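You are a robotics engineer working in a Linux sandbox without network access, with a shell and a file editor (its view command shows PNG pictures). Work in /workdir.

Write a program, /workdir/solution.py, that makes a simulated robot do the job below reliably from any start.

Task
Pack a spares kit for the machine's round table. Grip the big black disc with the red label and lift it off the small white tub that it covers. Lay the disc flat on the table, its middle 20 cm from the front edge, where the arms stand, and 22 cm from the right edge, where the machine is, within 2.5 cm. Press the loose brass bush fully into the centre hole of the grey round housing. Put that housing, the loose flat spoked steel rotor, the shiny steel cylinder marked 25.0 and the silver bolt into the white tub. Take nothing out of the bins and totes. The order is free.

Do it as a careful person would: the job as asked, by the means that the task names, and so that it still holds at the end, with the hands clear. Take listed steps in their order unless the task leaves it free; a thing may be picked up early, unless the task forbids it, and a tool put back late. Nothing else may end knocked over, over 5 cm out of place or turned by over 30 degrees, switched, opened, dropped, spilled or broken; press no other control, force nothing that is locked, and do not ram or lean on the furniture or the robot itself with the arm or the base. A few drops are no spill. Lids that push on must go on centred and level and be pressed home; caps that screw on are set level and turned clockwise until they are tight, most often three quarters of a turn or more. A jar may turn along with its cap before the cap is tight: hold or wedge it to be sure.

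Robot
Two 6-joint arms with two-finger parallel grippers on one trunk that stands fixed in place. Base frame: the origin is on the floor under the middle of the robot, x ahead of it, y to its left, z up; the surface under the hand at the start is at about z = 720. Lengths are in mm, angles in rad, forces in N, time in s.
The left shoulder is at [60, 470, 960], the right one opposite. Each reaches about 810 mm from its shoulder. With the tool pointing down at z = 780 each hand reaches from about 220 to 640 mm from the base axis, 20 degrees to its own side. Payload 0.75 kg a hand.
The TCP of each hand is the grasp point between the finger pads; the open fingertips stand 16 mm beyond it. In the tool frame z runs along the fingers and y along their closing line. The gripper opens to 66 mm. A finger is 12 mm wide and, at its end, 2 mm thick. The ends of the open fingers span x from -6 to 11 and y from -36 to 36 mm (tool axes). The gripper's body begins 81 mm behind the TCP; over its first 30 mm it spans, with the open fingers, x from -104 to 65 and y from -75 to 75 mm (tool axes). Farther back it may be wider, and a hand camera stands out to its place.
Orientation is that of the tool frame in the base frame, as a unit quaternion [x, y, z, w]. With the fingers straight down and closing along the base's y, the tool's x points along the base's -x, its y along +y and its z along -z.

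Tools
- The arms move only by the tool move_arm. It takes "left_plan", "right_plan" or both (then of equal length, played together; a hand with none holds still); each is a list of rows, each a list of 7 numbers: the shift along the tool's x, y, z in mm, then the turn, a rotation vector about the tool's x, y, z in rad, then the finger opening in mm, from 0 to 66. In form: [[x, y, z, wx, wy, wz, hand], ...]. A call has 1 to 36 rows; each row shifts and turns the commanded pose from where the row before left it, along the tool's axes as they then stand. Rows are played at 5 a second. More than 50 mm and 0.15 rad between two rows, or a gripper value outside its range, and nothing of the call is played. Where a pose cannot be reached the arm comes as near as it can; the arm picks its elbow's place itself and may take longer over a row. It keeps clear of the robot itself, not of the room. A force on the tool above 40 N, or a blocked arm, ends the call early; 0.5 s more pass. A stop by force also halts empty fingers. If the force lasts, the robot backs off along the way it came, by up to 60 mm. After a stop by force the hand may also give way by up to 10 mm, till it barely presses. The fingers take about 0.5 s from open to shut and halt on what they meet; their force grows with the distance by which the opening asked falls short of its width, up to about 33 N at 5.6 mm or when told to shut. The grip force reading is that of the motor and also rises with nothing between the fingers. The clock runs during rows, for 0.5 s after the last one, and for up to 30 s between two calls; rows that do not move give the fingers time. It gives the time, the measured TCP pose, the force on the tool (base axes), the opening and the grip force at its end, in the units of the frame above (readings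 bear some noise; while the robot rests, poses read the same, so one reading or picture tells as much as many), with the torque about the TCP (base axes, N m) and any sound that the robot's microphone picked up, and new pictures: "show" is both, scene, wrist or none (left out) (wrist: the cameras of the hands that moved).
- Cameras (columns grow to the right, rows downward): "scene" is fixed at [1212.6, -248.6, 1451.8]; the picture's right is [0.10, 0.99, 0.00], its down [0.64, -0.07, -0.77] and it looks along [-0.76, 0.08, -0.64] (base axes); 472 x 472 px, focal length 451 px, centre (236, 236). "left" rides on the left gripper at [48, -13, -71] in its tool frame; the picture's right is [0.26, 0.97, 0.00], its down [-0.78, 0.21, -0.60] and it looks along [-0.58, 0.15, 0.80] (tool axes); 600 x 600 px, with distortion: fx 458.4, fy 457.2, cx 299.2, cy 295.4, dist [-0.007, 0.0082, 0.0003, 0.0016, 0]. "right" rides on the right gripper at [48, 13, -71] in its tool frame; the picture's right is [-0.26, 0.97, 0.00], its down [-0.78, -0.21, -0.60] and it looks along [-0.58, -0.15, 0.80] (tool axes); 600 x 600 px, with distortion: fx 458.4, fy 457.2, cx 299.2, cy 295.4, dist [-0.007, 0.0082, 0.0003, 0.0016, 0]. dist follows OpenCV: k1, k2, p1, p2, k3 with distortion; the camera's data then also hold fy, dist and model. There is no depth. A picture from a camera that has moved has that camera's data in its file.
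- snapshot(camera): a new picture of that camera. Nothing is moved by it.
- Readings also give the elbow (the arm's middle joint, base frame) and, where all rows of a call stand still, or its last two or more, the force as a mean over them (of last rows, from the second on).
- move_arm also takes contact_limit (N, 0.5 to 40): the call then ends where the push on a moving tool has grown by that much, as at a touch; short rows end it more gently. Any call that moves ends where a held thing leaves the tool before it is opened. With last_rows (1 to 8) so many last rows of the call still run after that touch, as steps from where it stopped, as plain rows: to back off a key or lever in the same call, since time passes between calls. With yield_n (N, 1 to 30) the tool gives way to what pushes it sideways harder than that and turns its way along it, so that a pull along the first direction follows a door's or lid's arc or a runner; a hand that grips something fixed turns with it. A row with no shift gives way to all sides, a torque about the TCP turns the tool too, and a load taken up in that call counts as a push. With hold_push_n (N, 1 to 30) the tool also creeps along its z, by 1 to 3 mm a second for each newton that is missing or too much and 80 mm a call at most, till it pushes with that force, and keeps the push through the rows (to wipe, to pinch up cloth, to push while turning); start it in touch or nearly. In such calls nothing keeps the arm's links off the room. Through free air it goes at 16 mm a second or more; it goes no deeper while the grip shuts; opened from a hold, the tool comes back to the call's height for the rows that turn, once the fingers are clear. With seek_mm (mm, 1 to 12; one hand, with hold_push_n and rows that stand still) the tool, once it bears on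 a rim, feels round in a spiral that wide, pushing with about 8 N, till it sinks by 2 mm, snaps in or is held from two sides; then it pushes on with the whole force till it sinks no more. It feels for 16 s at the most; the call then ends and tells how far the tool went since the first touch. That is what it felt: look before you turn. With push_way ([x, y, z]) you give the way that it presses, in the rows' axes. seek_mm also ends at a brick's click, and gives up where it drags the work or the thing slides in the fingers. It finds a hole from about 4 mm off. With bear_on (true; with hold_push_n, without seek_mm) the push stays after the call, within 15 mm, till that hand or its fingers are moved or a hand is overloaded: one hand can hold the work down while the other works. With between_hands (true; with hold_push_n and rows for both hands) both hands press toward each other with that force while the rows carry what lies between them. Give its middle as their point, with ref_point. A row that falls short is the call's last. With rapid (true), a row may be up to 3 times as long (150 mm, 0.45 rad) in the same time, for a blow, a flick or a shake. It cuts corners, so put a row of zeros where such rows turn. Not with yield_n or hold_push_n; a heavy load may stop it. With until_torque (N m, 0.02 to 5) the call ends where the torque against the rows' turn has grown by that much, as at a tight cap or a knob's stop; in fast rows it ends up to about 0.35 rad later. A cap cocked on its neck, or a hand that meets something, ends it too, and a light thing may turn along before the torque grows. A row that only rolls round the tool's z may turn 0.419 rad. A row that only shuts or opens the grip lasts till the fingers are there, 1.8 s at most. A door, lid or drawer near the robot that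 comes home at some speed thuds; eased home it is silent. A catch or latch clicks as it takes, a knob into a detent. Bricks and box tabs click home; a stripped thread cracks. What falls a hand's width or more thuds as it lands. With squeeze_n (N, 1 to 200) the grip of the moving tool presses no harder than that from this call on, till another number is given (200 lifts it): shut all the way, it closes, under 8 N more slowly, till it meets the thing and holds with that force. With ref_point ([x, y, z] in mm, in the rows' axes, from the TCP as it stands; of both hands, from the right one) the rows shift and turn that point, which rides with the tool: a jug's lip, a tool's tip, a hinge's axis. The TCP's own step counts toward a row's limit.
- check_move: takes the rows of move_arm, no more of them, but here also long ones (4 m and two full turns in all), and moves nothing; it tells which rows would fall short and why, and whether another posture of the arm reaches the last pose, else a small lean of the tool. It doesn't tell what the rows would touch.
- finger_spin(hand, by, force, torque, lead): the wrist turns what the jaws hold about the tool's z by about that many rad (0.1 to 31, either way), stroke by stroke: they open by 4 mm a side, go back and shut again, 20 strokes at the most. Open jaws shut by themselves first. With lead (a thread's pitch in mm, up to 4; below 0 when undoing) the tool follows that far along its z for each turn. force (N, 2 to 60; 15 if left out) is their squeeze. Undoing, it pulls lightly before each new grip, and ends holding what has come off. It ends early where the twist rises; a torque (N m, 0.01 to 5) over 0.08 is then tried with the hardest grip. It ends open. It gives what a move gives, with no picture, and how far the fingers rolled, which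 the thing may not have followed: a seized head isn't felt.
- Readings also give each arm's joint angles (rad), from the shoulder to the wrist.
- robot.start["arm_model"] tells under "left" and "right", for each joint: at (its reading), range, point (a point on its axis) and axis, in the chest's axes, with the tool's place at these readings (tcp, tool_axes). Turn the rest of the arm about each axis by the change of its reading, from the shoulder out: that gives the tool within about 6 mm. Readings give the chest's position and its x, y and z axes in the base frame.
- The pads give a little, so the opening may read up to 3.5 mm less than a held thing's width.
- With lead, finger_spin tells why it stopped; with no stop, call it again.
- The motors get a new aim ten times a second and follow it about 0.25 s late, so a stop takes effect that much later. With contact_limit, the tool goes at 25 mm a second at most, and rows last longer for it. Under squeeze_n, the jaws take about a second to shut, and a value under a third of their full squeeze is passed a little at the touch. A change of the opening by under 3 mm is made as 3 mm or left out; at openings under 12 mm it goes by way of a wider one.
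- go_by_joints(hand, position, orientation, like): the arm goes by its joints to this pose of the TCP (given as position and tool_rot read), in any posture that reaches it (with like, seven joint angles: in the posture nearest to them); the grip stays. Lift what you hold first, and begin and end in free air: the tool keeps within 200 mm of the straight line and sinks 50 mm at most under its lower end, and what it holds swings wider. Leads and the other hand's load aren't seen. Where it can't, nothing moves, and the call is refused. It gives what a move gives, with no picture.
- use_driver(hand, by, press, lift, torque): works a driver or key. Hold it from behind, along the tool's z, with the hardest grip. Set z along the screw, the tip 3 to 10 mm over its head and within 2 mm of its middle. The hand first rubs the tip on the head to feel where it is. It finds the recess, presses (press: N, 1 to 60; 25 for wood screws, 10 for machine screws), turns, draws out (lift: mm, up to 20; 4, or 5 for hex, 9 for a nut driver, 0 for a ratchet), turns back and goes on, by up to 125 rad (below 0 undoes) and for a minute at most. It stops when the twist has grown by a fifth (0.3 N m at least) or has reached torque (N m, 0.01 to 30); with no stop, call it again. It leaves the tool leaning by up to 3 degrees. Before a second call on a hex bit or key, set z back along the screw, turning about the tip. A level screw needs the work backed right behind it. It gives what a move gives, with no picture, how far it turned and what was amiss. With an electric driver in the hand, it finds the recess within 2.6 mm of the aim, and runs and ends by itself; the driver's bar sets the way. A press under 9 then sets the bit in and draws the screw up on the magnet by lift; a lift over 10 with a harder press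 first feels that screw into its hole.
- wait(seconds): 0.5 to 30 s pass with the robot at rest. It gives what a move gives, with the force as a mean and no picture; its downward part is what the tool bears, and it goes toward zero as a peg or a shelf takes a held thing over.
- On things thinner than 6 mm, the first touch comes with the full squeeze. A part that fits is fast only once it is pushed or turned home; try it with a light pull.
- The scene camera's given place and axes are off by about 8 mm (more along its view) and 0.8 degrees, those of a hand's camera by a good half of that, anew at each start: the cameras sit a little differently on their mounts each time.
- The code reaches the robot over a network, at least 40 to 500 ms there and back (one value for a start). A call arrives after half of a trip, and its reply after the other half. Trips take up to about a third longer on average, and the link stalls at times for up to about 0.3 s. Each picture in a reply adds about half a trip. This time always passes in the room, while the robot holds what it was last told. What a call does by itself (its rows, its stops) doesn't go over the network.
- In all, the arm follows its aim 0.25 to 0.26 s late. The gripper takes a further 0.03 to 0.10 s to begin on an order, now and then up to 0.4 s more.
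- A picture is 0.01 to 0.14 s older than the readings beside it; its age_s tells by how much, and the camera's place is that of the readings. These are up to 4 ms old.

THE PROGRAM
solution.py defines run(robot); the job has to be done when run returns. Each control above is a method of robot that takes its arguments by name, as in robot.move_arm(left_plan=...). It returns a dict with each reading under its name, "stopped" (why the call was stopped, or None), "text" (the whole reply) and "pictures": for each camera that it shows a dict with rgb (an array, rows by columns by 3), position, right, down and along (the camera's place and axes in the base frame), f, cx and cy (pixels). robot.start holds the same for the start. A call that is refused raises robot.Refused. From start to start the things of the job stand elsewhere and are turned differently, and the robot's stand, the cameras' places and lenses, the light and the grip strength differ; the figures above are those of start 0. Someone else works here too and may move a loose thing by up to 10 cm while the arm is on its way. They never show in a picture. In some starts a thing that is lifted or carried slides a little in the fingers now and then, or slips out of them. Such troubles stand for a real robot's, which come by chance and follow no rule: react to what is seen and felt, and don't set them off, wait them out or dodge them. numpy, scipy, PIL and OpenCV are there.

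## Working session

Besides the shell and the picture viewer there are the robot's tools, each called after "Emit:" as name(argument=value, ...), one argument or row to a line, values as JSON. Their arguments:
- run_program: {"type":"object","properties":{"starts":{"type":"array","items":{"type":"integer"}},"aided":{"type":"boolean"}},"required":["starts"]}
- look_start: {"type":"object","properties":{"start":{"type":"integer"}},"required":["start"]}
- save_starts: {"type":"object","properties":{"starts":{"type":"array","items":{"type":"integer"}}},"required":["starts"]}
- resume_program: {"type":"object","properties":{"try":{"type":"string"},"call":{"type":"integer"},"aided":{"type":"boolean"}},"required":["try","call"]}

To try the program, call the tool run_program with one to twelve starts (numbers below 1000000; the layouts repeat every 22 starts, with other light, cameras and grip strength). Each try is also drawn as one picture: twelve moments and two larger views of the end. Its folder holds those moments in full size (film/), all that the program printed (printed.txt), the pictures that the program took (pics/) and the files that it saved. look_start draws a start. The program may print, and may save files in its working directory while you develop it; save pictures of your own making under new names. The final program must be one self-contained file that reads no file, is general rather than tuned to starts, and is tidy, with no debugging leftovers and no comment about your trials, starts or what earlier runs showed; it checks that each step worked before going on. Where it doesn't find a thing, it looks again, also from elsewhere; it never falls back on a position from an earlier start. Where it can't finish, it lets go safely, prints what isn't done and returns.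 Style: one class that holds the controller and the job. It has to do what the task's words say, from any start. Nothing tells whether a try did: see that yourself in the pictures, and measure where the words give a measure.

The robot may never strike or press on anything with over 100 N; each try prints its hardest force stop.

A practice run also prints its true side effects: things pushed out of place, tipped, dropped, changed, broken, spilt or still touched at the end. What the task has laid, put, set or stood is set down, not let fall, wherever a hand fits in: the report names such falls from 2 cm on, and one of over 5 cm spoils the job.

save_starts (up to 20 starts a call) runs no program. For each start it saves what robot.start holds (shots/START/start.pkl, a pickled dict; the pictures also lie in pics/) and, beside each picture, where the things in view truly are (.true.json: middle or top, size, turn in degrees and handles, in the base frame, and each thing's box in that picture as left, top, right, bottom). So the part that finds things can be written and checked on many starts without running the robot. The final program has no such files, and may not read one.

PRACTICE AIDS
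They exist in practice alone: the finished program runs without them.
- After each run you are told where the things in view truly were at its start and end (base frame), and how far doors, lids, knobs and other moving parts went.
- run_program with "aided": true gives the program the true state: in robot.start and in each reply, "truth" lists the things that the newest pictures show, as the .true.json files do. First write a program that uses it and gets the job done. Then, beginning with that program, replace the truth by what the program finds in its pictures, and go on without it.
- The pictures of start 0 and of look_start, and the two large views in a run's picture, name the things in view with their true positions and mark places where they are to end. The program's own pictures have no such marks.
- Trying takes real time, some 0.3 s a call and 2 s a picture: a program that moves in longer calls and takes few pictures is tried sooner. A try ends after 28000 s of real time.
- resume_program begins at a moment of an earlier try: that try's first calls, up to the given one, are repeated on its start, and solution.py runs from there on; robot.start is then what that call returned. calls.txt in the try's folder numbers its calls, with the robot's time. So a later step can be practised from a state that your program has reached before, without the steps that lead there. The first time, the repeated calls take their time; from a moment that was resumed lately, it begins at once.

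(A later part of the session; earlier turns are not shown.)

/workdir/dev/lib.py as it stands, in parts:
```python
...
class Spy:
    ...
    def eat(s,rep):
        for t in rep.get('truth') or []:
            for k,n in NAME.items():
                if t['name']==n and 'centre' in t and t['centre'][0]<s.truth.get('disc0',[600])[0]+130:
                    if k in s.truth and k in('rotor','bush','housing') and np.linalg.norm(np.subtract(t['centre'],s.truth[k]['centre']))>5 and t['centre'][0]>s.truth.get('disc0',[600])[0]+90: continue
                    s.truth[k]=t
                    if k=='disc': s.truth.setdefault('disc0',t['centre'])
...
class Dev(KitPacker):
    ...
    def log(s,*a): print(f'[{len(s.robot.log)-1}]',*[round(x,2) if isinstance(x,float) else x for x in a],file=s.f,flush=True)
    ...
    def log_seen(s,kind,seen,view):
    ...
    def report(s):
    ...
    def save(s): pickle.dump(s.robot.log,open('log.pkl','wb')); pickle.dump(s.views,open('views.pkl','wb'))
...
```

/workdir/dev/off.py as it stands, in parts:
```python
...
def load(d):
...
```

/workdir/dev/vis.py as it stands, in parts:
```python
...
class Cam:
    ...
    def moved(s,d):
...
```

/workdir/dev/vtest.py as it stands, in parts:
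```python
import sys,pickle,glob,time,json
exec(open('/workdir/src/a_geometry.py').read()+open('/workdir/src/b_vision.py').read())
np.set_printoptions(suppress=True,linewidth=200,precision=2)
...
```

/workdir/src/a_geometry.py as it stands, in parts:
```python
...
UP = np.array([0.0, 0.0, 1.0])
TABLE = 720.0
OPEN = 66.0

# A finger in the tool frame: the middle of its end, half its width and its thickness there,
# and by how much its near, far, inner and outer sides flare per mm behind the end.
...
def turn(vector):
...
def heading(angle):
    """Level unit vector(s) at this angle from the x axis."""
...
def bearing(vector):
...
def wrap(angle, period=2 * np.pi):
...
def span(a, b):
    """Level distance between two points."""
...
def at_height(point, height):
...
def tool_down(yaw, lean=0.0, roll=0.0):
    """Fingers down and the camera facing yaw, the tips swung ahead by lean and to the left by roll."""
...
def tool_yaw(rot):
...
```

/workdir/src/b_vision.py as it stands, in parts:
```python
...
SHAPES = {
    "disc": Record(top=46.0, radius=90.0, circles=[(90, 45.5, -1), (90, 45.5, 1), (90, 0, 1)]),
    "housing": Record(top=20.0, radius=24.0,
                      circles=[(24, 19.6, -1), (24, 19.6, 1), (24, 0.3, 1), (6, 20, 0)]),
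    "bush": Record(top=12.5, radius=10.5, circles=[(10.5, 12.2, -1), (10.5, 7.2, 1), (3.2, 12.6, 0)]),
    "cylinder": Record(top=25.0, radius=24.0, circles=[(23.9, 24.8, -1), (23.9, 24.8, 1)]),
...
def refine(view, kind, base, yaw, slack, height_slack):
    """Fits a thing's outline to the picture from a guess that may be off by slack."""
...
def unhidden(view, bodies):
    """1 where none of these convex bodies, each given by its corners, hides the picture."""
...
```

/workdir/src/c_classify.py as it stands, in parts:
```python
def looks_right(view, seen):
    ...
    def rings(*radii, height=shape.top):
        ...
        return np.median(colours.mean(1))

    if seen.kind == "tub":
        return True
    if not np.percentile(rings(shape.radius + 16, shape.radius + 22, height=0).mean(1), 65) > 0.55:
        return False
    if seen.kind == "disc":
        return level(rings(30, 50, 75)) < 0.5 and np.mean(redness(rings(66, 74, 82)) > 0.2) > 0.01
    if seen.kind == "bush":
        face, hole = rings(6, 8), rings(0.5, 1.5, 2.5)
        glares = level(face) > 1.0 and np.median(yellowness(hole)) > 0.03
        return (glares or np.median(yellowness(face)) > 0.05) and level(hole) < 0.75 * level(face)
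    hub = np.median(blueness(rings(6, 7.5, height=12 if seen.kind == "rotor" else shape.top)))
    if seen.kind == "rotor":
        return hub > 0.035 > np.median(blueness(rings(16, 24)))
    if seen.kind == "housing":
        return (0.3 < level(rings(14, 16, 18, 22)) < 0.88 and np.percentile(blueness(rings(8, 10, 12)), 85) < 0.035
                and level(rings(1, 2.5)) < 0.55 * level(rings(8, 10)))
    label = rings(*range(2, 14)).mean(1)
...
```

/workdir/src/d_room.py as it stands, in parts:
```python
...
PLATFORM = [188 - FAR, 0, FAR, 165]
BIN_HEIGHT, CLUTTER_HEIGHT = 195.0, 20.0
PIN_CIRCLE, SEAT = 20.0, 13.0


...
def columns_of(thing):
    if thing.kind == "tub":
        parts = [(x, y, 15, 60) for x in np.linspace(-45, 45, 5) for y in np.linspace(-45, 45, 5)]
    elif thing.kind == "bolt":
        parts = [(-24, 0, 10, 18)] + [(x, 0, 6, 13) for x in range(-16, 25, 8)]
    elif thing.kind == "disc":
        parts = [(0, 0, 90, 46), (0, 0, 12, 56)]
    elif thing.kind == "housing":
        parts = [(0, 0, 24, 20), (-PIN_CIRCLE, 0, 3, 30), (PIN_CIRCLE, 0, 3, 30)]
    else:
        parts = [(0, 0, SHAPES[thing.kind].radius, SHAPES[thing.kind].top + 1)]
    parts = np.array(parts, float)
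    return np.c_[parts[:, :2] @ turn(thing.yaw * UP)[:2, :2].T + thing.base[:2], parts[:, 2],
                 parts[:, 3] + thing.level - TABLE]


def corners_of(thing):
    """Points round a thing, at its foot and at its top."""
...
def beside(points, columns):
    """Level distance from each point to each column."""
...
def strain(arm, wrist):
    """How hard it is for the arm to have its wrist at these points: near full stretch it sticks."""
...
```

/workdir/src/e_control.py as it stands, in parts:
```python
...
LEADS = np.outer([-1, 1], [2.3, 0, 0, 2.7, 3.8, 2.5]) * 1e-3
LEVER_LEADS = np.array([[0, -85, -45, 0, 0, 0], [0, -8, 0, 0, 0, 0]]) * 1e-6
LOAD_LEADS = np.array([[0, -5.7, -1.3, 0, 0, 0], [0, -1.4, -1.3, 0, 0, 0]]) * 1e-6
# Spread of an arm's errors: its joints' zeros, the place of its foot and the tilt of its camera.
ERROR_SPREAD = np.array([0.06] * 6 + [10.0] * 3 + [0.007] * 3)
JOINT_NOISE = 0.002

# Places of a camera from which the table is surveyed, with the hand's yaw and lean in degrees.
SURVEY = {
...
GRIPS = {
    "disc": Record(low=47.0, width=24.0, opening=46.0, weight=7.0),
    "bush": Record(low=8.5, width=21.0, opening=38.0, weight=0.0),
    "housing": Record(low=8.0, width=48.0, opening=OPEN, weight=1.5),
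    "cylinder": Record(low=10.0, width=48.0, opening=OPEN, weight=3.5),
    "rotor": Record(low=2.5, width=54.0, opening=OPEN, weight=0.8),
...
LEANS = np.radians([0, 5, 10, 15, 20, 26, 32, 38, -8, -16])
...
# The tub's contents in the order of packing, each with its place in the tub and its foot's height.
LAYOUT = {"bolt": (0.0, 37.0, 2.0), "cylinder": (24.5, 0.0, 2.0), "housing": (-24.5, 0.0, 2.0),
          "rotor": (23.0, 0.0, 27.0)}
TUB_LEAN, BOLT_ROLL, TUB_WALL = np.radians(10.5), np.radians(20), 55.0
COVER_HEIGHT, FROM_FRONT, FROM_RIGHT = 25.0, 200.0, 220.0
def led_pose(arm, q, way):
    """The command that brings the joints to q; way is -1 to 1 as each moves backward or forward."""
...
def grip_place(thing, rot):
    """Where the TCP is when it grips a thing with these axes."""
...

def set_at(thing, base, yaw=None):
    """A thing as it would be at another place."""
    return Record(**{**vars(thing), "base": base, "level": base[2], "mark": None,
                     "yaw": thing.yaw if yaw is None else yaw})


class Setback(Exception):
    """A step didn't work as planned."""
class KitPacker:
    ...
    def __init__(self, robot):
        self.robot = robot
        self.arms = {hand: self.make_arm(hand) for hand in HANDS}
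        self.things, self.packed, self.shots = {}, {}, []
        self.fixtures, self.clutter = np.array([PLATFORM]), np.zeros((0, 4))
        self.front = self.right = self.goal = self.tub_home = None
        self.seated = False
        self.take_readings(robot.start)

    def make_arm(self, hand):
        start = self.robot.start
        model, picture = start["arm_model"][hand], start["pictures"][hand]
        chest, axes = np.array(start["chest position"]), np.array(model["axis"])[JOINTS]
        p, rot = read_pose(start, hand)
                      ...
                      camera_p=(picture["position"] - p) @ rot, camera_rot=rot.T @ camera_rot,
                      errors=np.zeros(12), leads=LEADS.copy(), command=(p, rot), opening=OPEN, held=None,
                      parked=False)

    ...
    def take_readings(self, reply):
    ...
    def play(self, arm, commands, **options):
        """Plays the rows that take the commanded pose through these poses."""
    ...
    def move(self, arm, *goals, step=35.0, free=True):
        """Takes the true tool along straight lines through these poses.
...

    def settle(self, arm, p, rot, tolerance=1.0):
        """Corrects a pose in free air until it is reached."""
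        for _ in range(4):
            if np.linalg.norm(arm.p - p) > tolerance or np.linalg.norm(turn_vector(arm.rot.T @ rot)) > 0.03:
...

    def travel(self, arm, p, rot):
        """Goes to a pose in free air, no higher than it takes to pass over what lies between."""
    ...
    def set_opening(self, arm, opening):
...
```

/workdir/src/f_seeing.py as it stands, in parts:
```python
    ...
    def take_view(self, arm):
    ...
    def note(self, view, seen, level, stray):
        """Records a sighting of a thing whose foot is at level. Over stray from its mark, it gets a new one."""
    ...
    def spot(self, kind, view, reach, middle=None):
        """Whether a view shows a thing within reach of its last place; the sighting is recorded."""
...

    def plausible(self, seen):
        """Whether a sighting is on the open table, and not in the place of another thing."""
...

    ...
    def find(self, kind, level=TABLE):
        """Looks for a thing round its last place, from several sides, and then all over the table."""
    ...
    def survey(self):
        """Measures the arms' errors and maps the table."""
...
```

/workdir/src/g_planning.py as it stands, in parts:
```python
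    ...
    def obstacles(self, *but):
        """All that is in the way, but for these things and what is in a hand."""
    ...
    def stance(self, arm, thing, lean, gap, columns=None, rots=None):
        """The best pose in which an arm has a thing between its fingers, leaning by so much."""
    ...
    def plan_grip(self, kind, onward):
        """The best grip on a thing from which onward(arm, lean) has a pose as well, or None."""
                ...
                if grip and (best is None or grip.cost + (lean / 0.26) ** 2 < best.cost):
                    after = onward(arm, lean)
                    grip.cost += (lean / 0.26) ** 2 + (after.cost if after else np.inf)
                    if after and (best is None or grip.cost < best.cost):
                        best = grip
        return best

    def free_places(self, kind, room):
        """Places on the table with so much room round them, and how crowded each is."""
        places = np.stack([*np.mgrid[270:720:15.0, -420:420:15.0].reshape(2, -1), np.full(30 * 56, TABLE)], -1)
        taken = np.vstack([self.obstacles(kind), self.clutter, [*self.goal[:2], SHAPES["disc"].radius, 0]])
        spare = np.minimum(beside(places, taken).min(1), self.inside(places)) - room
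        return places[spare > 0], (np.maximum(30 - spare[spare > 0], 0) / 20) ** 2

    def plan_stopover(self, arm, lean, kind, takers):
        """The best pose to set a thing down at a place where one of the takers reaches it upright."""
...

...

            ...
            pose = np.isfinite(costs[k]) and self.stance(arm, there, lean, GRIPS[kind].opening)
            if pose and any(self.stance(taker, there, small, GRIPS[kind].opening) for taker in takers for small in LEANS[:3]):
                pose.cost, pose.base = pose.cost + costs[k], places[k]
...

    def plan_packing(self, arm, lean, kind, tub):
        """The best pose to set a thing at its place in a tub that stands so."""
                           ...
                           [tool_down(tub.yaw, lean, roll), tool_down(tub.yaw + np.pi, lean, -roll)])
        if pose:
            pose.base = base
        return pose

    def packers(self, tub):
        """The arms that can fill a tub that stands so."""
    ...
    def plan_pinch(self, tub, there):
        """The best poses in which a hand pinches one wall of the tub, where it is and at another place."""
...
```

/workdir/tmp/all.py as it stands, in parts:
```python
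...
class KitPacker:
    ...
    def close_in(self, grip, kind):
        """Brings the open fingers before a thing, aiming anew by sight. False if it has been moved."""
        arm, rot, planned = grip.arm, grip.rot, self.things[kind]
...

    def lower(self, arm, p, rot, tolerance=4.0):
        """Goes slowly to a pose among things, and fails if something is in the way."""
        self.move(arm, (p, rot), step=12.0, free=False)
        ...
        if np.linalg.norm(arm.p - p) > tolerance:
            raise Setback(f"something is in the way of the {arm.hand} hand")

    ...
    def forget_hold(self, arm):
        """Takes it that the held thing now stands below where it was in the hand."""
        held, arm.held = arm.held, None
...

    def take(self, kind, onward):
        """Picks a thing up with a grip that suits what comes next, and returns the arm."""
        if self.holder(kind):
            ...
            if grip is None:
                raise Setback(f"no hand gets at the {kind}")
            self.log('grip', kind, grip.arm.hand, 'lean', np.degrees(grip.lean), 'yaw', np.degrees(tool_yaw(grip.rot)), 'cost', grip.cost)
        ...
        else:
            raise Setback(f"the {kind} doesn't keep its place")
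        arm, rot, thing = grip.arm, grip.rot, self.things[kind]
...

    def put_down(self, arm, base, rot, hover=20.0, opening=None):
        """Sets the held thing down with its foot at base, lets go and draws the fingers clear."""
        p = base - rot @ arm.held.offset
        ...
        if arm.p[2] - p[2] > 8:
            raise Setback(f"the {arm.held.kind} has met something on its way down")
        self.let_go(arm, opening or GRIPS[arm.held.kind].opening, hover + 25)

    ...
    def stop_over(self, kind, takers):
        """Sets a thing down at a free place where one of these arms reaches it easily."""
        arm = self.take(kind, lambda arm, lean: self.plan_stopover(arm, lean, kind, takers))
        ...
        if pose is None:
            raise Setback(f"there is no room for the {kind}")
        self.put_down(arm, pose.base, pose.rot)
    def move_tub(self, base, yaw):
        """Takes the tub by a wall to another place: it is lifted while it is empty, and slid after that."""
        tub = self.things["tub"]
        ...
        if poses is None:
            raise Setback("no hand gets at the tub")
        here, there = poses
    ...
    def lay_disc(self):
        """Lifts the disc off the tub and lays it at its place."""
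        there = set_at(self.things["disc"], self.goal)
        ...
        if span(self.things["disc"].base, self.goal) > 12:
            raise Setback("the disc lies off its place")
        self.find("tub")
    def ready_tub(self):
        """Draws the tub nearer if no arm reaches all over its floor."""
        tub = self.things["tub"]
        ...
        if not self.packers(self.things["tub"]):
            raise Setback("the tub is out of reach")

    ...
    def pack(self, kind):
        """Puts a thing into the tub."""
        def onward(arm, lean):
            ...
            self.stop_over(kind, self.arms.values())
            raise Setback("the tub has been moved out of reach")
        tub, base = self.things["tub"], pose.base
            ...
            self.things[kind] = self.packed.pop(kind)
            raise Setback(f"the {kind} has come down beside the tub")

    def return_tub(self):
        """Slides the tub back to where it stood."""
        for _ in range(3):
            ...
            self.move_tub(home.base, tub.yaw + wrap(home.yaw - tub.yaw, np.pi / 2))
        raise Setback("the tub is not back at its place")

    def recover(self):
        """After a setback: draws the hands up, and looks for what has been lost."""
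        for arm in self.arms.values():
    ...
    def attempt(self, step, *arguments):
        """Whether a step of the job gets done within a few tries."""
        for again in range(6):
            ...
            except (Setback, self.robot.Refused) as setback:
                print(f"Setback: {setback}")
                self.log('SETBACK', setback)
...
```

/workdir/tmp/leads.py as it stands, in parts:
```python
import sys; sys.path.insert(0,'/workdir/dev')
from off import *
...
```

View /workdir/tmp/a.png

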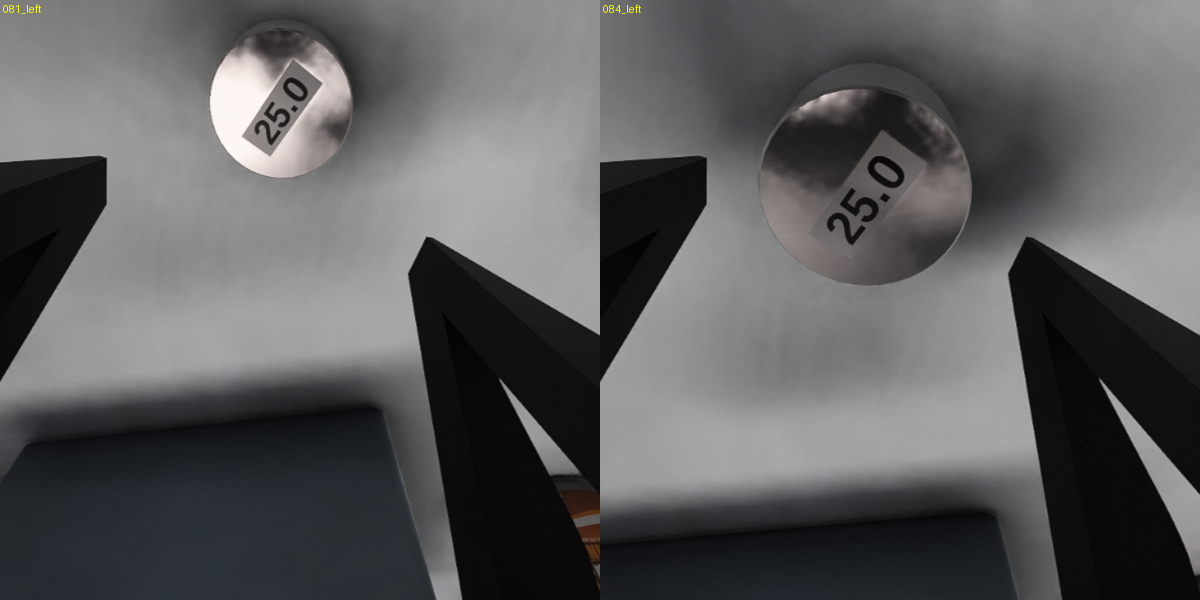

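```bash
cd /workdir; cat tmp/layouts.py | head -30; python - <<'E'
import json,glob
d=json.load(open('shots/0/pics/000_scene.true.json'))
L=d if isinstance(d,list) else d.get('things',d)
for t in L: print({k:v for k,v in t.items() if k not in('box',)})
E
```

```text
import json,pickle,numpy as np
names=set()
for s in range(0,40):
    T={}
    for c in ['scene','left','right']:
        for t in json.load(open(f'shots/{s}/pics/000_{c}.true.json'))['things']:
            T[t['name']]=t
            names.add((t['name'],tuple(t.get('size',[]))))
    st=pickle.load(open(f'shots/{s}/start.pkl','rb'))
    print(s,' | '.join(f"{n.split()[-1]} {int(T[n]['centre'][0])},{int(T[n]['centre'][1])} {int(T[n].get('yaw',0))}" for n in ['disc','tall housing','rotor','setting master','bolt','brass bush','parts scale'] if n in T and 'centre' in T[n]), T['disc']['foot_top_z'])
    if s<24: print('     ',st['left_position'],st['right_position'],st['chest position'],st['chest axes'][0],st['pictures']['scene']['position'],st['pictures']['scene']['f'])
for n in sorted(names): print(n)
{'name': 'disc', 'centre': [540.0, -162.0, 773.0], 'size': [180.0, 180.0, 56.0], 'yaw': -90.0, 'tilt': 0, 'foot_top_z': [745.0, 801.0], 'handles': [[540.0, -162.0, 796.0]]}
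{'name': 'tall housing', 'centre': [369.0, -25.0, 735.0], 'size': [48.0, 48.0, 30.0], 'yaw': -38.0, 'tilt': 0, 'foot_top_z': [720.0, 750.0]}
{'name': 'rotor', 'centre': [528.0, 176.0, 726.0], 'size': [54.0, 54.0, 12.0], 'yaw': -58.0, 'tilt': 0, 'foot_top_z': [720.0, 732.0]}
{'name': 'weighing tub', 'centre': [540.0, -162.0, 750.0], 'size': [110.0, 110.0, 60.0], 'yaw': -90.0, 'tilt': 0, 'foot_top_z': [720.0, 780.0]}
{'name': 'setting master', 'centre': [475.0, 62.0, 732.0], 'size': [48.0, 48.0, 25.0], 'yaw': -155.0, 'tilt': 0, 'foot_top_z': [720.0, 745.0]}
{'name': 'bolt', 'centre': [365.0, -327.0, 729.0], 'size': [58.0, 20.0, 17.0], 'yaw': 2.0, 'tilt': 0, 'foot_top_z': [720.0, 737.0]}
{'name': 'brass bush', 'centre': [430.0, -2.0, 726.0], 'size': [21.0, 21.0, 13.0], 'yaw': -90.0, 'tilt': 0, 'foot_top_z': [720.0, 733.0]}
{'name': 'parts scale tare button', 'centre': [394.0, 263.0, 739.0], 'handles': [[394.0, 263.0, 741.0]], 'moves': 'slides', 'axis': [0.0, 0.0, -1.0], 'now': -0.0, 'shut_open': [0.0, 2.0]}
{'name': 'parts scale', 'centre': [480.0, 318.0, 729.0], 'size': [170.0, 220.0, 18.0], 'yaw': -90.0, 'tilt': 0, 'foot_top_z': [720.0, 738.0]}
```

```bash
cd /workdir; cat > tmp/lay2.py <<'E'
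import json,pickle,numpy as np
N={'disc':'disc','housing':'tall housing','bush':'brass bush','cylinder':'setting master','rotor':'rotor','bolt':'bolt','scale':'parts scale'}
def layout(s):
    T={}
    for c in ['scene','left','right']:
        for t in json.load(open(f'/workdir/shots/{s}/pics/000_{c}.true.json'))['things']: T.setdefault(t['name'],t)
    return {k:T[n] for k,n in N.items() if n in T}
if __name__=='__main__':
  R={'housing':24,'bush':10.5,'cylinder':24,'rotor':27,'bolt':30}
  for s in range(22):
    L=layout(s); d=np.array(L['disc']['centre'][:2]); sh=np.array([60,-470.]); D=np.linalg.norm(d-sh); u=(sh-d)/D
    need=max(D-560,0); out=[]
    for k,r in R.items():
        c=np.array(L[k]['centre'][:2]); cl=min(np.linalg.norm(d+u*t-c) for t in np.linspace(0,need,10))-r
        if cl<125: out.append(f'{k} {cl:.0f}')
    g=lambda k:'%.0f/%.0f'%(np.linalg.norm(np.array(L[k]['centre'][:2])-[60,470]),np.linalg.norm(np.array(L[k]['centre'][:2])-sh))
    print(s,d,'yaw',L['disc']['yaw'],'D %.0f need %.0f'%(D,need),out,'| hous',g('housing'),'bush',g('bush'),'cyl',g('cylinder'),'rot',g('rotor'),'bolt',g('bolt'))
E
python tmp/lay2.py
```

```text
0 [ 540. -162.] yaw -90.0 D 570 need 10 [] | hous 584/542 bush 600/597 cyl 582/675 rot 553/798 bolt 853/337
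1 [ 592. -100.] yaw -90.0 D 648 need 88 ['housing 121', 'bolt 50'] | hous 672/470 bush 588/677 cyl 588/762 rot 666/878 bolt 768/480
2 [522.   0.] yaw -90.0 D 659 need 99 ['bolt 78'] | hous 473/607 bush 469/722 cyl 480/855 rot 314/813 bolt 556/607
3 [ 490. -139.] yaw -90.0 D 543 need 0 ['bolt 123'] | hous 555/509 bush 551/586 cyl 567/689 rot 498/771 bolt 694/413
4 [ 521. -100.] yaw -90.0 D 591 need 31 [] | hous 583/503 bush 540/636 cyl 662/767 rot 523/838 bolt 716/349
5 [490. -10.] yaw -90.0 D 630 need 70 ['bolt 123'] | hous 420/636 bush 453/698 cyl 645/858 rot 530/863 bolt 502/590
6 [559. -50.] yaw -90.0 D 652 need 92 ['bolt 66'] | hous 500/627 bush 530/698 cyl 585/745 rot 413/834 bolt 624/580
7 [490. -44.] yaw -90.0 D 605 need 45 ['housing 116', 'bolt 103'] | hous 562/519 bush 477/668 cyl 527/797 rot 397/737 bolt 616/467
8 [440. -90.] yaw -90.0 D 537 need 0 [] | hous 540/506 bush 483/604 cyl 546/708 rot 420/696 bolt 603/410
9 [ 490. -209.] yaw -90.0 D 503 need 0 ['bolt 87'] | hous 585/501 bush 610/529 cyl 655/719 rot 521/697 bolt 741/412
10 [558. -50.] yaw -90.0 D 651 need 91 ['housing 116', 'bolt 17'] | hous 587/547 bush 529/698 cyl 575/739 rot 479/818 bolt 696/523
11 [ 490. -127.] yaw -90.0 D 550 need 0 ['bolt 117'] | hous 575/535 bush 542/596 cyl 516/802 rot 409/723 bolt 704/417
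12 [497.   0.] yaw -90.0 D 642 need 82 ['bolt 51'] | hous 469/631 bush 451/710 cyl 508/737 rot 383/823 bolt 682/479
13 [ 540. -146.] yaw -90.0 D 579 need 19 ['housing 119'] | hous 647/629 bush 587/609 cyl 635/721 rot 617/806 bolt 857/372
14 [494.   0.] yaw -90.0 D 640 need 80 [] | hous 394/644 bush 448/708 cyl 492/808 rot 351/804 bolt 516/516
15 [521. -50.] yaw -90.0 D 624 need 64 ['bolt 107'] | hous 467/585 bush 503/678 cyl 541/847 rot 397/792 bolt 709/424
16 [478. -50.] yaw -90.0 D 593 need 33 ['housing 123'] | hous 528/575 bush 474/657 cyl 574/783 rot 389/825 bolt 715/393
17 [521.   0.] yaw -90.0 D 658 need 98 [] | hous 421/604 bush 468/721 cyl 463/877 rot 364/883 bolt 512/517
18 [440. -74.] yaw -90.0 D 549 need 0 [] | hous 474/557 bush 469/618 cyl 662/786 rot 376/669 bolt 743/286
19 [536.   0.] yaw -90.0 D 669 need 109 ['bolt 51'] | hous 423/645 bush 480/729 cyl 501/785 rot 432/890 bolt 696/479
20 [440. -15.] yaw -90.0 D 593 need 33 [] | hous 490/529 bush 423/672 cyl 527/845 rot 297/768 bolt 660/358
21 [ 617. -100.] yaw -90.0 D 669 need 109 ['cylinder 124', 'bolt 55'] | hous 589/616 bush 607/693 cyl 682/743 rot 584/884 bolt 866/548
```

```bash
cd /workdir; python - <<'E'
import re
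def sub(f,a,b,n=1):
    s=open(f).read(); assert s.count(a)>=1,(f,a); open(f,'w').write(s.replace(a,b) if n==0 else s.replace(a,b,n))
sub('src/b_vision.py','''    "bush": Record(top=12.5''','''    "bushed housing": Record(top=20.0, radius=24.0, circles=[
        (24, 19.6, -1), (24, 19.6, 1), (24, 0.3, 1), (10.5, 25.2, -1), (3.2, 25.6, 0)]),
    "bush": Record(top=12.5''')
sub('src/c_classify.py','''    if seen.kind == "bush":
        face, hole = rings(6, 8), rings(0.5, 1.5, 2.5)
''','''    if seen.kind in ("bush", "bushed housing"):
        height = SHAPES["bush"].top + SEAT * (seen.kind != "bush")
        face, hole = rings(6, 8, height=height), rings(0.5, 1.5, 2.5, height=height)
''')
sub('src/a_geometry.py','OPEN = 66.0\n','OPEN = 66.0\nSEAT = 13.0  # how high the foot of the bush is over the table when it is pressed home\n')
sub('src/d_room.py','PIN_CIRCLE, SEAT = 20.0, 13.0\n','')
sub('src/d_room.py','''    elif thing.kind == "housing":
        parts = [(0, 0, 24, 20), (-PIN_CIRCLE, 0, 3, 30), (PIN_CIRCLE, 0, 3, 30)]''','''    elif thing.kind in ("housing", "bushed housing"):
        parts = [(0, 0, 24, 30)]''')
s=open('src/d_room.py').read()
s+='''

def burden(arm, kind, p, rot):
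    """The share of its strength that an arm's shoulder needs to lift a thing at this pose."""
    moment = 10.5 * span(p - 200 * rot[:, 2], arm.shoulder) + (8 + GRIPS[kind].weight) * span(p, arm.shoulder)
    return moment / arm.strength
'''
open('src/d_room.py','w').write(s)
sub('src/e_control.py','[[0, -5.7, -1.3, 0, 0, 0], [0, -1.4, -1.3, 0, 0, 0]]) * 1e-6','[0, -2.0, -1.3, 0, 0, 0]) * 1e-6')
sub('src/e_control.py','JOINT_NOISE = 0.002\n','JOINT_NOISE = 0.002\nSTRENGTH = 13300.0  # the moment in N mm that a shoulder lifts\n')
sub('src/e_control.py','''    "cylinder": Record(low=10.0, width=48.0, opening=OPEN, weight=3.5),''','''    "bushed housing": Record(low=8.0, width=48.0, opening=OPEN, weight=1.5),
    "cylinder": Record(low=10.0, width=48.0, opening=OPEN, weight=4.0),''')
sub('src/e_control.py','''LAYOUT = {"bolt": (0.0, 37.0, 2.0), "cylinder": (24.5, 0.0, 2.0), "housing": (-24.5, 0.0, 2.0),
          "rotor": (23.0, 0.0, 27.0)}''','''LAYOUT = {"bolt": (0.0, 37.0, 2.0), "cylinder": (-24.5, 0.0, 2.0), "bushed housing": (24.5, 0.0, 2.0),
          "rotor": (-21.0, 0.0, 27.0)}''')
sub('src/e_control.py','''        self.fixtures, self.clutter = np.array([PLATFORM]), np.zeros((0, 4))
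        self.front = self.right = self.goal = self.tub_home = None
        self.seated = False
''','''        self.fixtures, self.clutter, self.lane = np.array([PLATFORM]), np.zeros((0, 4)), np.zeros((0, 4))
        self.front = self.right = self.goal = self.tub_home = None
''')
sub('src/e_control.py','''                      errors=np.zeros(12), leads=LEADS.copy(), command=(p, rot), opening=OPEN, held=None,
                      parked=False)''','''                      errors=np.zeros(12), leads=LEADS.copy(), strength=STRENGTH, command=(p, rot),
                      opening=OPEN, held=None, parked=False)''')
sub('src/e_control.py','''    def settle(self, arm, p, rot, tolerance=1.0):
        """Corrects a pose in free air until it is reached."""
        for _ in range(4):''','''    def settle(self, arm, p, rot, tolerance=1.5):
        """Corrects a pose in free air until it is reached."""
        for _ in range(3):''')
sub('src/f_seeing.py','''    def plausible(self, seen):''','''    def confirm(self, kind, view):
        """Whether as much of a thing's outline as shows is at its place, which is set right by it."""
        thing = self.things[kind]
        seen = refine(view, kind, thing.base, thing.yaw, 4.0, 2.0)
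        self.log_seen(kind, seen, view)
        if seen.in_view < 0.12 or seen.fit < 0.5 or span(seen.base, thing.base) > 8:
            return False
        seen.doubt = 0.01
        self.note(view, seen, thing.level, 12.0)
        return True

    def plausible(self, seen):''')
# planning
sub('src/g_planning.py','''                    after = onward(arm, lean)
                    grip.cost += (lean / 0.26) ** 2 + (after.cost if after else np.inf)
                    if after and (best is None or grip.cost < best.cost):
                        best = grip
        return best
''','''                    grip.draw = self.plan_draw(grip, kind)
                    after = grip.draw and onward(arm, lean)
                    if after:
                        grip.cost += (lean / 0.26) ** 2 + grip.draw.cost + after.cost
                        best = grip if best is None or grip.cost < best.cost else best
        return best

    def plan_draw(self, grip, kind):
        """The best way to slide a gripped thing toward the arm until it is light enough to lift, or None."""
        thing, best = self.things[kind], None
        covers, inward = thing.level > TABLE, bearing(grip.arm.shoulder - thing.base)
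        others = {other: columns_of(t) for other, t in self.things.items()
                  if other != kind and not (covers and other == "tub")}

        def touches(path, columns):
            room = beside(path, columns).min(1)
            return room.min() < min(SHAPES[kind].radius + 6, room[0] - 2)

        for aside in np.arange(-6, 7) * 0.15:
            shifts = np.arange(0, 180, 10.0)[:, None] * heading(inward + aside)
            heavy = sum(burden(grip.arm, kind, grip.p + shift, grip.rot) > 1 for shift in shifts)
            path = thing.base + shifts[:heavy + 1]
            blockers = [other for other, columns in others.items() if touches(path, columns)]
            draw = Record(path=path, blockers=blockers, cost=heavy / 4 + 3 * len(blockers) + aside ** 2 * bool(heavy))
            if heavy == 0:
                return draw
            if (heavy < len(shifts) and not touches(path, np.vstack([self.fixtures, self.clutter]))
                    and (span(path[-1], self.goal) > 170 if covers else not blockers)
                    and (best is None or draw.cost < best.cost)):
                best = draw
        return best
''')
sub('src/g_planning.py','''np.vstack([self.obstacles(kind), self.clutter, [*self.goal[:2], SHAPES["disc"].radius, 0]])''','''np.vstack([self.obstacles(kind), self.clutter, [*self.goal[:2], SHAPES["disc"].radius, 0]]
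                          + [self.lane] * (kind != "tub"))''')
sub('src/g_planning.py','''            if pose and any(self.stance(taker, there, small, GRIPS[kind].opening) for taker in takers for small in LEANS[:3]):''','''            if pose and burden(arm, kind, pose.p, pose.rot) < 1 and any(
                    self.stance(taker, there, small, GRIPS[kind].opening) for taker in takers for small in LEANS[:3]):''')
sub('src/g_planning.py','''        if pose:
            pose.base = base
        return pose
''','''        if pose is None or burden(arm, kind, pose.p, pose.rot) > 1.02:
            return None
        pose.base = base
        return pose

    def plan_insertion(self, arm, lean):
        """The best pose in which the bush is seated in the housing."""
        if abs(lean) > PRESS_LEAN:
            return None
        seated = set_at(self.things["bush"], self.things["housing"].base + SEAT * UP)
        return self.stance(arm, seated, lean, GRIPS["bush"].opening, self.obstacles("bush", "housing"))
''')
sub('src/e_control.py','TUB_LEAN, BOLT_ROLL, TUB_WALL = np.radians(10.5), np.radians(20), 55.0','TUB_LEAN, PRESS_LEAN, BOLT_ROLL = np.radians([10.5, 10.5, 20])\nTUB_WALL = 55.0')
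E
cat > src/h_job.py <<'E'

    # ------------------------------------------------------------ handling

    def holder(self, kind):
        return next((arm for arm in self.arms.values() if arm.held and arm.held.kind == kind), None)

    def close_in(self, grip, kind):
        """Brings the open fingers before a thing, aiming anew by sight. False if it has been moved."""
        arm, rot, planned = grip.arm, grip.rot, self.things[kind]

        def stays():
            thing = self.things[kind]
            return span(planned.base, thing.base) < 12 and (kind != "bolt" or abs(wrap(thing.yaw - planned.yaw)) < 0.2)

        def view_before(distance):
            self.travel(arm, grip_place(self.things[kind], rot) - distance * rot[:, 2], rot)
            return self.take_view(arm)

        if kind == "disc":
            self.find(kind)
            self.set_opening(arm, GRIPS[kind].opening)
            return stays()
        self.set_opening(arm, GRIPS[kind].opening)
        if not self.spot(kind, view_before(75.0 if kind == "bolt" else 90.0), 130.0):
            self.find(kind)
        if not stays():
            return False
        if kind != "bolt" and not self.confirm(kind, view_before(headroom(kind, rot))):
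            self.find(kind)
        return stays()

    def lower(self, arm, p, rot, tolerance=4.0):
        """Goes slowly to a pose among things, and fails if something is in the way."""
        self.move(arm, (p, rot), step=12.0, free=False)
        if np.linalg.norm(arm.p - p) > 1.5:
            self.move(arm, (2 * p - arm.p if np.linalg.norm(arm.p - p) < tolerance else p, rot), free=False)
        if np.linalg.norm(arm.p - p) > tolerance:
            raise Setback(f"something is in the way of the {arm.hand} hand")

    def shut_on(self, arm, thing, lean):
        self.set_opening(arm, 0.0)
        self.play(arm, [arm.command] * 2)
        offset = (thing.base - arm.p) @ arm.rot
        if thing.kind != "tub":
            offset[1] = 0.0
        arm.held = Record(kind=thing.kind, lean=lean, offset=offset, axis=heading(thing.yaw) @ arm.rot,
                          corners=(corners_of(thing) - arm.p) @ arm.rot, lifted=False)
        self.check_hold(arm)

    def check_hold(self, arm):
        if not grips(arm):
            raise Setback(f"the {arm.held.kind} is not between the fingers")

    def forget_hold(self, arm):
        """Takes it that the held thing now stands below where it was in the hand."""
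        held, arm.held = arm.held, None
        base = at_height(arm.p + arm.rot @ held.offset, 0)
        covers = held.kind == "disc" and span(base, self.things["tub"].base) < 30
        self.things[held.kind] = set_at(self.things[held.kind], base + covers * COVER_HEIGHT * UP,
                                        bearing(arm.rot @ held.axis))

    def take(self, kind, onward):
        """Picks a thing up with a grip that suits what comes next, and returns the arm."""
        if self.holder(kind):
            return self.holder(kind)
        for _ in range(5):
            grip = self.plan_grip(kind, onward)
            if grip is None:
                raise Setback(f"no hand gets at the {kind}")
            self.log('grip', kind, grip.arm.hand, 'lean', np.degrees(grip.lean), 'yaw', np.degrees(tool_yaw(grip.rot)), 'cost', grip.cost, 'draw', grip.draw.path[-1] - grip.draw.path[0], grip.draw.blockers)
            if self.things[kind].level > TABLE:
                self.lane = np.c_[grip.draw.path[:, :2], np.tile([SHAPES[kind].radius + 6, 0], (len(grip.draw.path), 1))]
            if grip.draw.blockers:
                self.stop_over(grip.draw.blockers[0], self.arms.values())
            elif self.close_in(grip, kind):
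                break
        else:
            raise Setback(f"the {kind} doesn't keep its place")
        arm, rot, thing = grip.arm, grip.rot, self.things[kind]
        p = grip_place(thing, rot)
        before = p - headroom(kind, rot) * rot[:, 2]
        if np.linalg.norm(arm.p - before) > 25:
            self.travel(arm, before - 15 * rot[:, 2], rot)
        self.settle(arm, before, rot)
        self.lower(arm, p, rot)
        self.shut_on(arm, thing, grip.lean)
        self.lift(arm, grip.draw.path[-1] - grip.draw.path[0])
        return arm

    def lift(self, arm, shift):
        """Slides the gripped thing by shift, and lifts it there. The disc draws the tub along."""
        thing, p, rot = self.things[arm.held.kind], arm.p + shift, arm.rot
        if thing.level > TABLE:
            tub = self.things.get("tub", Record(kind="tub", yaw=0.0))
            self.tub_home = at_height(thing.base, 0) if self.tub_home is None else self.tub_home
            self.things["tub"] = set_at(tub, at_height(thing.base + shift, 0))
        if shift.any():
            self.move(arm, (p, rot), step=8.0, free=False)
        for _ in range(2):
            if not arm.held.lifted:
                self.move(arm, (p + 14 * UP, rot), step=10.0)
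                arm.held.lifted = arm.p[2] > p[2] + 6
        self.check_hold(arm)
        if not arm.held.lifted:
            raise Setback(f"the {thing.kind} doesn't come up")

    def put_down(self, arm, base, rot, hover=20.0, opening=None):
        """Sets the held thing down with its foot at base, lets go and draws the fingers clear."""
        p = base - rot @ arm.held.offset
        self.travel(arm, p + hover * UP, rot)
        self.settle(arm, p + hover * UP, rot, 2.0)
        self.check_hold(arm)
        self.move(arm, (p - 2 * UP, rot), step=12.0, free=False)
        self.check_hold(arm)
        if arm.p[2] - p[2] > 12:
            raise Setback(f"the {arm.held.kind} has met something on its way down")
        self.let_go(arm, opening or GRIPS[arm.held.kind].opening, hover + 25)

    def let_go(self, arm, opening, rise):
        self.forget_hold(arm)
        self.play(arm, [led_pose(arm, arm.q, 0)])
        self.set_opening(arm, opening)
        self.move(arm, (arm.p + rise * UP, arm.rot), step=15.0, free=False)

    def stop_over(self, kind, takers):
        """Sets a thing down at a free place where one of these arms reaches it easily."""
        arm = self.take(kind, lambda arm, lean: self.plan_stopover(arm, lean, kind, takers))
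        pose = self.plan_stopover(arm, arm.held.lean, kind, takers)
        if pose is None:
            raise Setback(f"there is no room for the {kind}")
        self.log('stopover', kind, pose.base)
        self.put_down(arm, pose.base, pose.rot)

    def move_tub(self, base, yaw):
        """Takes the tub by a wall to another place: it is lifted while it is empty, and slid after that."""
        tub = self.things["tub"]
        poses = self.plan_pinch(tub, set_at(tub, base, yaw))
        if poses is None:
            raise Setback("no hand gets at the tub")
        here, there = poses
        arm = here.arm
        self.log('pinch', arm.hand, np.degrees(here.lean), np.degrees(tool_yaw(here.rot)), tub.base, '->', base)
        self.set_opening(arm, GRIPS["tub"].opening)
        self.travel(arm, here.p + 45 * UP, here.rot)
        if not self.confirm("tub", self.take_view(arm)):
            self.find("tub")
            raise Setback("the tub has been moved")
        p = here.p + self.things["tub"].base - tub.base
        self.settle(arm, p + 25 * UP, here.rot)
        self.lower(arm, p, here.rot)
        self.shut_on(arm, self.things["tub"], here.lean)
        if self.packed:
            self.move(arm, (there.p, there.rot), step=8.0, free=False)
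            self.let_go(arm, GRIPS["tub"].opening, 45.0)
        else:
            arm.held.lifted = True
            self.put_down(arm, base, there.rot)
        self.find("tub")

    # ------------------------------------------------------------ the job

    def lay_disc(self):
        """Lifts the disc off the tub and lays it at its place."""
        there = set_at(self.things["disc"], self.goal)

        def onward(arm, lean):
            return self.stance(arm, there, lean, GRIPS["disc"].opening)

        if not self.holder("disc"):
            for kind in [kind for kind in self.things if kind not in ("disc", "tub")]:
                if self.holder(kind) or beside(self.goal[None], columns_of(self.things[kind])).min() < SHAPES["disc"].radius + 10:
                    self.stop_over(kind, self.arms.values())
        if self.holder("disc") or span(self.things["disc"].base, self.goal) > 12:
            arm = self.take("disc", onward)
            self.put_down(arm, self.goal, onward(arm, arm.held.lean).rot)
        self.find("disc")
        if span(self.things["disc"].base, self.goal) > 12:
            raise Setback("the disc lies off its place")
        self.find("tub")

    def aim_bush(self, arm, rot, height):
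        """Holds the bush so high over its seat, and sees where it and the housing truly are."""
        p = self.things["housing"].base + (SEAT + height) * UP - rot @ arm.held.offset
        self.travel(arm, p, rot)
        view = self.take_view(arm)
        bush = refine(view, "bush", arm.p + arm.rot @ arm.held.offset, 0.0, 3.0, 2.0)
        self.log_seen("bush", bush, view)
        self.log('offset', arm.held.offset, (bush.base - arm.p) @ arm.rot)
        self.check_hold(arm)
        if bush.fit > 0.5:
            arm.held.offset = (bush.base - arm.p) @ arm.rot
        view.free = view.free * unhidden(view, [corners_of(set_at(bush, bush.base))])
        if not self.confirm("housing", view):
            self.find("housing")
            raise Setback("the housing has been moved")

    def press_bush(self):
        """Presses the bush into the housing."""
        for kind in ("bush", "housing"):
            if kind not in self.things:
                self.find(kind)
        if not self.holder("bush") and not self.plan_grip("bush", self.plan_insertion):
            takers = [arm for arm in self.arms.values()
                      if self.stance(arm, self.things["bush"], LEANS[2], GRIPS["bush"].opening)]
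            self.stop_over("housing" if takers else "bush", takers or self.arms.values())
            return self.press_bush()
        arm = self.take("bush", self.plan_insertion)
        pose = self.plan_insertion(arm, arm.held.lean)
        if pose is None:
            self.stop_over("bush", self.arms.values())
            raise Setback("the housing has been moved out of reach")
        for height in (45.0, 12.0):
            self.aim_bush(arm, pose.rot, height)
        p = self.things["housing"].base + SEAT * UP - pose.rot @ arm.held.offset
        self.settle(arm, p + 10 * UP, pose.rot, 0.8)
        self.move(arm, (p + 5 * UP, pose.rot), step=4.0, free=False)
        self.seat_p = p

    def ready_tub(self):
        """Draws the tub nearer if no arm reaches all over its floor."""
        tub = self.things["tub"]
        if self.packers(tub):
            return
        places, costs = self.free_places("tub", 88)
        costs += np.linalg.norm(places - tub.base, axis=1) / 30
        costs += np.min([strain(arm, places + 215 * UP) for arm in self.arms.values()], 0)
        for base in places[np.argsort(costs)[:20]]:
            if self.packers(set_at(tub, base)) and self.plan_pinch(tub, set_at(tub, base)):
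                self.move_tub(base, tub.yaw)
                break
        if not self.packers(self.things["tub"]):
            raise Setback("the tub is out of reach")

    def pack(self, kind):
        """Puts a thing into the tub."""
        def onward(arm, lean):
            return self.plan_packing(arm, lean, kind, self.things["tub"])

        if not self.holder(kind):
            self.ready_tub()
            if kind not in self.things:
                self.find(kind)
            if not self.plan_grip(kind, onward):
                self.stop_over(kind, self.packers(self.things["tub"]))
        arm = self.take(kind, onward)
        pose = onward(arm, arm.held.lean)
        if pose:
            base = at_height(self.things["tub"].base - 28 * heading(tool_yaw(pose.rot)), 75)
            rot = tool_down(tool_yaw(pose.rot), pose.lean)
            self.travel(arm, base - rot @ arm.held.offset, rot)
            if not self.confirm("tub", self.take_view(arm)):
                self.find("tub")
            pose = onward(arm, arm.held.lean)
        if pose is None:
            self.stop_over(kind, self.arms.values())
            raise Setback("the tub has been moved out of reach")
        base = pose.base
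        if kind == "bolt":
            base = base + 14 * pose.rot @ arm.held.axis
        self.put_down(arm, base, pose.rot, TABLE + 73 - base[2], GRIPS[kind].width + (12 if kind == "bolt" else 6))
        self.packed[kind] = self.things.pop(kind)
        self.find("tub")
        if np.abs((base - self.things["tub"].base) @ turn(self.things["tub"].yaw * UP))[:2].max() > TUB_WALL:
            self.things[kind] = self.packed.pop(kind)
            raise Setback(f"the {kind} has come down beside the tub")

    def return_tub(self):
        """Slides the tub back to where it stood."""
        for _ in range(3):
            tub = self.things["tub"]
            if span(tub.base, self.tub_home) < 25:
                return
            self.move_tub(self.tub_home, tub.yaw)
        raise Setback("the tub is not back at its place")

    def recover(self):
        """After a setback: draws the hands up, and looks for what has been lost."""
        for arm in self.arms.values():
            if arm.parked:
                continue
            lost = arm.held.kind if arm.held and not (arm.held.lifted and grips(arm)) else None
            if lost:
                arm.strength *= 0.95 if grips(arm) and lost != "tub" else 1.0
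                self.forget_hold(arm)
                self.play(arm, [led_pose(arm, arm.q, 0)])
            if arm.held is None and arm.opening == 0:
                self.set_opening(arm, min(arm.gap + 12, OPEN))
            height = max(arm.p[2], min(arm.p[2] + 50, TABLE + 100))
            self.move(arm, (np.r_[arm.p[:2], height], arm.rot), step=15.0, free=False)
            if lost:
                self.find(lost)

    def attempt(self, step, *arguments):
        """Whether a step of the job gets done within a few tries."""
        for again in range(6):
            try:
                if again:
                    self.recover()
                step(*arguments)
                return True
            except (Setback, self.robot.Refused) as setback:
                print(f"Setback: {setback}")
                self.log('SETBACK', setback)
        return False
E
python - <<'E'
def sub(f,a,b,n=1):
    s=open(f).read(); assert s.count(a)>=1,(f,a); open(f,'w').write(s.replace(a,b,n))
sub('/workdir/src/e_control.py','''def set_at(thing''','''def headroom(kind, rot):
    """From how far back along the fingers a thing is approached, so that they begin clear of its top."""
    top = 56.0 if kind == "disc" else 30.0 if "housing" in kind else SHAPES[kind].top
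    return max(top + 8 - GRIPS[kind].low, 20) / -rot[2, 2]


def grips(arm):
    """Whether the fingers stand as far apart as the held thing is wide."""
    return abs(arm.gap + 1 - GRIPS[arm.held.kind].width) < min(5, GRIPS[arm.held.kind].width * 0.6)


def set_at(thing''')
sub('/workdir/dev/lib.py',"'housing':'tall housing',","'housing':'tall housing','bushed housing':'tall housing',")
sub('/workdir/dev/lib.py',"k in('rotor','bush','housing')","k in('rotor','bush','housing','bushed housing')")
E
cat > solution.py <<'E'
import sys; sys.path.insert(0,'/workdir/dev')
from lib import *
def run(robot):
    J=Dev(robot)
    try: go(J)
    finally: J.save()
def go(J):
    J.survey(); J.report()
    J.press_bush(); a=J.holder('bush')
    J.log('before seek',a.p-J.seat_p, J.robot.truth['bush'],J.robot.truth['housing'])
    J.take_view(a)
    r=J.robot.move_arm(**{a.hand+'_plan':[[0,0,0,0,0,0,0]]*5},hold_push_n=28,seek_mm=4,push_way=(-UP@a.rot).tolist())
    J.take_readings(r); J.log(r['text']); J.take_view(a); J.log('after seek',a.p-J.seat_p, J.robot.truth['bush'],J.robot.truth['housing'])
    r=J.robot.move_arm(**{a.hand+'_plan':[[0,0,0,0,0,0,0]]*5})
    J.take_readings(r); J.log(r['text']); J.log('rest',a.p-J.seat_p)
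    r=J.robot.move_arm(**{a.hand+'_plan':[[*(-2*a.rot.T@(-UP)),0,0,0,0]]*15})
    J.take_readings(r); J.log(r['text']); J.take_view(a); J.log('up',a.p-J.seat_p, J.robot.truth['bush'],J.robot.truth['housing'])
E
python -c "
import sys; sys.path.insert(0,'/workdir/dev')
from lib import *"
```

```text
(no output)
```

Emit:
run_program(
  starts=[8,3],
  aided=true,
)

```text
start 8: the program crashed; ended at 120 s after 43 calls; force stops 0; side effects: tall housing/cap is still touched; picture: runs/018_start8/film.png
truly, at the start (base frame, mm): disc middle [440.0, -90.0, 773.0], turned -90.0 degrees; tall housing middle [289.0, -19.0, 735.0], turned 138.0 degrees; rotor middle [348.0, 164.0, 726.0], turned 98.0 degrees; weighing tub middle [440.0, -90.0, 750.0], turned -90.0 degrees; setting master middle [469.0, 108.0, 732.0], turned 115.0 degrees; bolt middle [244.0, -104.0, 729.0], turned 123.0 degrees; brass bush middle [330.0, 70.0, 726.0], turned -90.0 degrees; parts scale tare button middle [294.0, 335.0, 739.0], slid to -0.0 (shut 0.0, open 2.0)
truly, at the end (base frame, mm): disc middle [440.0, -90.0, 773.0], turned -90.0 degrees; tall housing middle [289.0, -19.0, 735.0], turned 138.0 degrees; rotor middle [348.0, 164.0, 726.0], turned 98.0 degrees; weighing tub middle [440.0, -90.0, 750.0], turned -90.0 degrees; setting master middle [469.0, 108.0, 732.0], turned 115.0 degrees; bolt middle [244.0, -104.0, 729.0], turned 123.0 degrees; brass bush middle [297.0, 71.0, 998.0], turned -67.0 degrees; parts scale tare button middle [294.0, 335.0, 739.0], slid to -0.0 (shut 0.0, open 2.0); parts scale middle [380.0, 390.0, 729.0], turned -90.0 degrees
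truly, parts that move: parts scale tare button slides from 0 (shut) to 2 (open) mm: -0 at the start, -0 to -0 on the way, -0 at the end
Traceback (most recent call last):
  File "solution.py", line 5, in run
    try: go(J)
         ~~^^^
  File "solution.py", line 9, in go
    J.press_bush(); a=J.holder('bush')
    ~~~~~~~~~~~~^^
  File "/workdir/tmp/all.py", line 1434, in press_bush
    self.aim_bush(arm, pose.rot, height)
    ~~~~~~~~~~~~~^^^^^^^^^^^^^^^^^^^^^^^
  File "/workdir/tmp/all.py", line 1416, in aim_bush
    raise Setback("the housing has been moved")
lib.Setback: the housing has been moved

start 3: the program crashed; ended at 97 s after 33 calls; force stops 0; side effects: tall housing/cap is still touched; picture: runs/018_start3/film.png
truly, at the start (base frame, mm): disc middle [490.0, -139.0, 773.0], turned -90.0 degrees; tall housing middle [308.0, -26.0, 735.0], turned 72.0 degrees; rotor middle [468.0, 184.0, 726.0], turned 73.0 degrees; weighing tub middle [490.0, -139.0, 750.0], turned -90.0 degrees; setting master middle [473.0, 81.0, 732.0], turned -142.0 degrees; bolt middle [339.0, -165.0, 729.0], turned 160.0 degrees; brass bush middle [380.0, 21.0, 726.0], turned -90.0 degrees; parts scale tare button middle [344.0, 286.0, 739.0], slid to -0.0 (shut 0.0, open 2.0); parts scale middle [430.0, 341.0, 729.0], turned -90.0 degrees
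truly, at the end (base frame, mm): disc middle [490.0, -139.0, 773.0], turned -90.0 degrees; stores table top [470.0, -100.0, 720.0], turned -90.0 degrees; tall housing middle [308.0, -26.0, 735.0], turned 72.0 degrees; rotor middle [468.0, 184.0, 726.0], turned 73.0 degrees; weighing tub middle [490.0, -139.0, 750.0], turned -90.0 degrees; setting master middle [473.0, 81.0, 732.0], turned -142.0 degrees; bolt middle [339.0, -165.0, 729.0], turned 160.0 degrees; brass bush middle [373.0, 14.0, 726.0], turned -95.0 degrees; parts scale tare button middle [344.0, 286.0, 739.0], slid to -0.0 (shut 0.0, open 2.0); parts scale middle [430.0, 341.0, 729.0], turned -90.0 degrees
truly, parts that move: parts scale tare button slides from 0 (shut) to 2 (open) mm: -0 at the start, -0 to -0 on the way, -0 at the end
Traceback (most recent call last):
  File "solution.py", line 5, in run
    try: go(J)
         ~~^^^
  File "solution.py", line 9, in go
    J.press_bush(); a=J.holder('bush')
    ~~~~~~~~~~~~^^
  File "/workdir/tmp/all.py", line 1428, in press_bush
    arm = self.take("bush", self.plan_insertion)
  File "/workdir/tmp/all.py", line 1307, in take
    self.shut_on(arm, thing, grip.lean)
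    ~~~~~~~~~~~~^^^^^^^^^^^^^^^^^^^^^^^
  File "/workdir/tmp/all.py", line 1269, in shut_on
    self.check_hold(arm)
    ~~~~~~~~~~~~~~~^^^^^
  File "/workdir/tmp/all.py", line 1273, in check_hold
    raise Setback(f"the {arm.held.kind} is not between the fingers")
lib.Setback: the bush is not between the fingers
```

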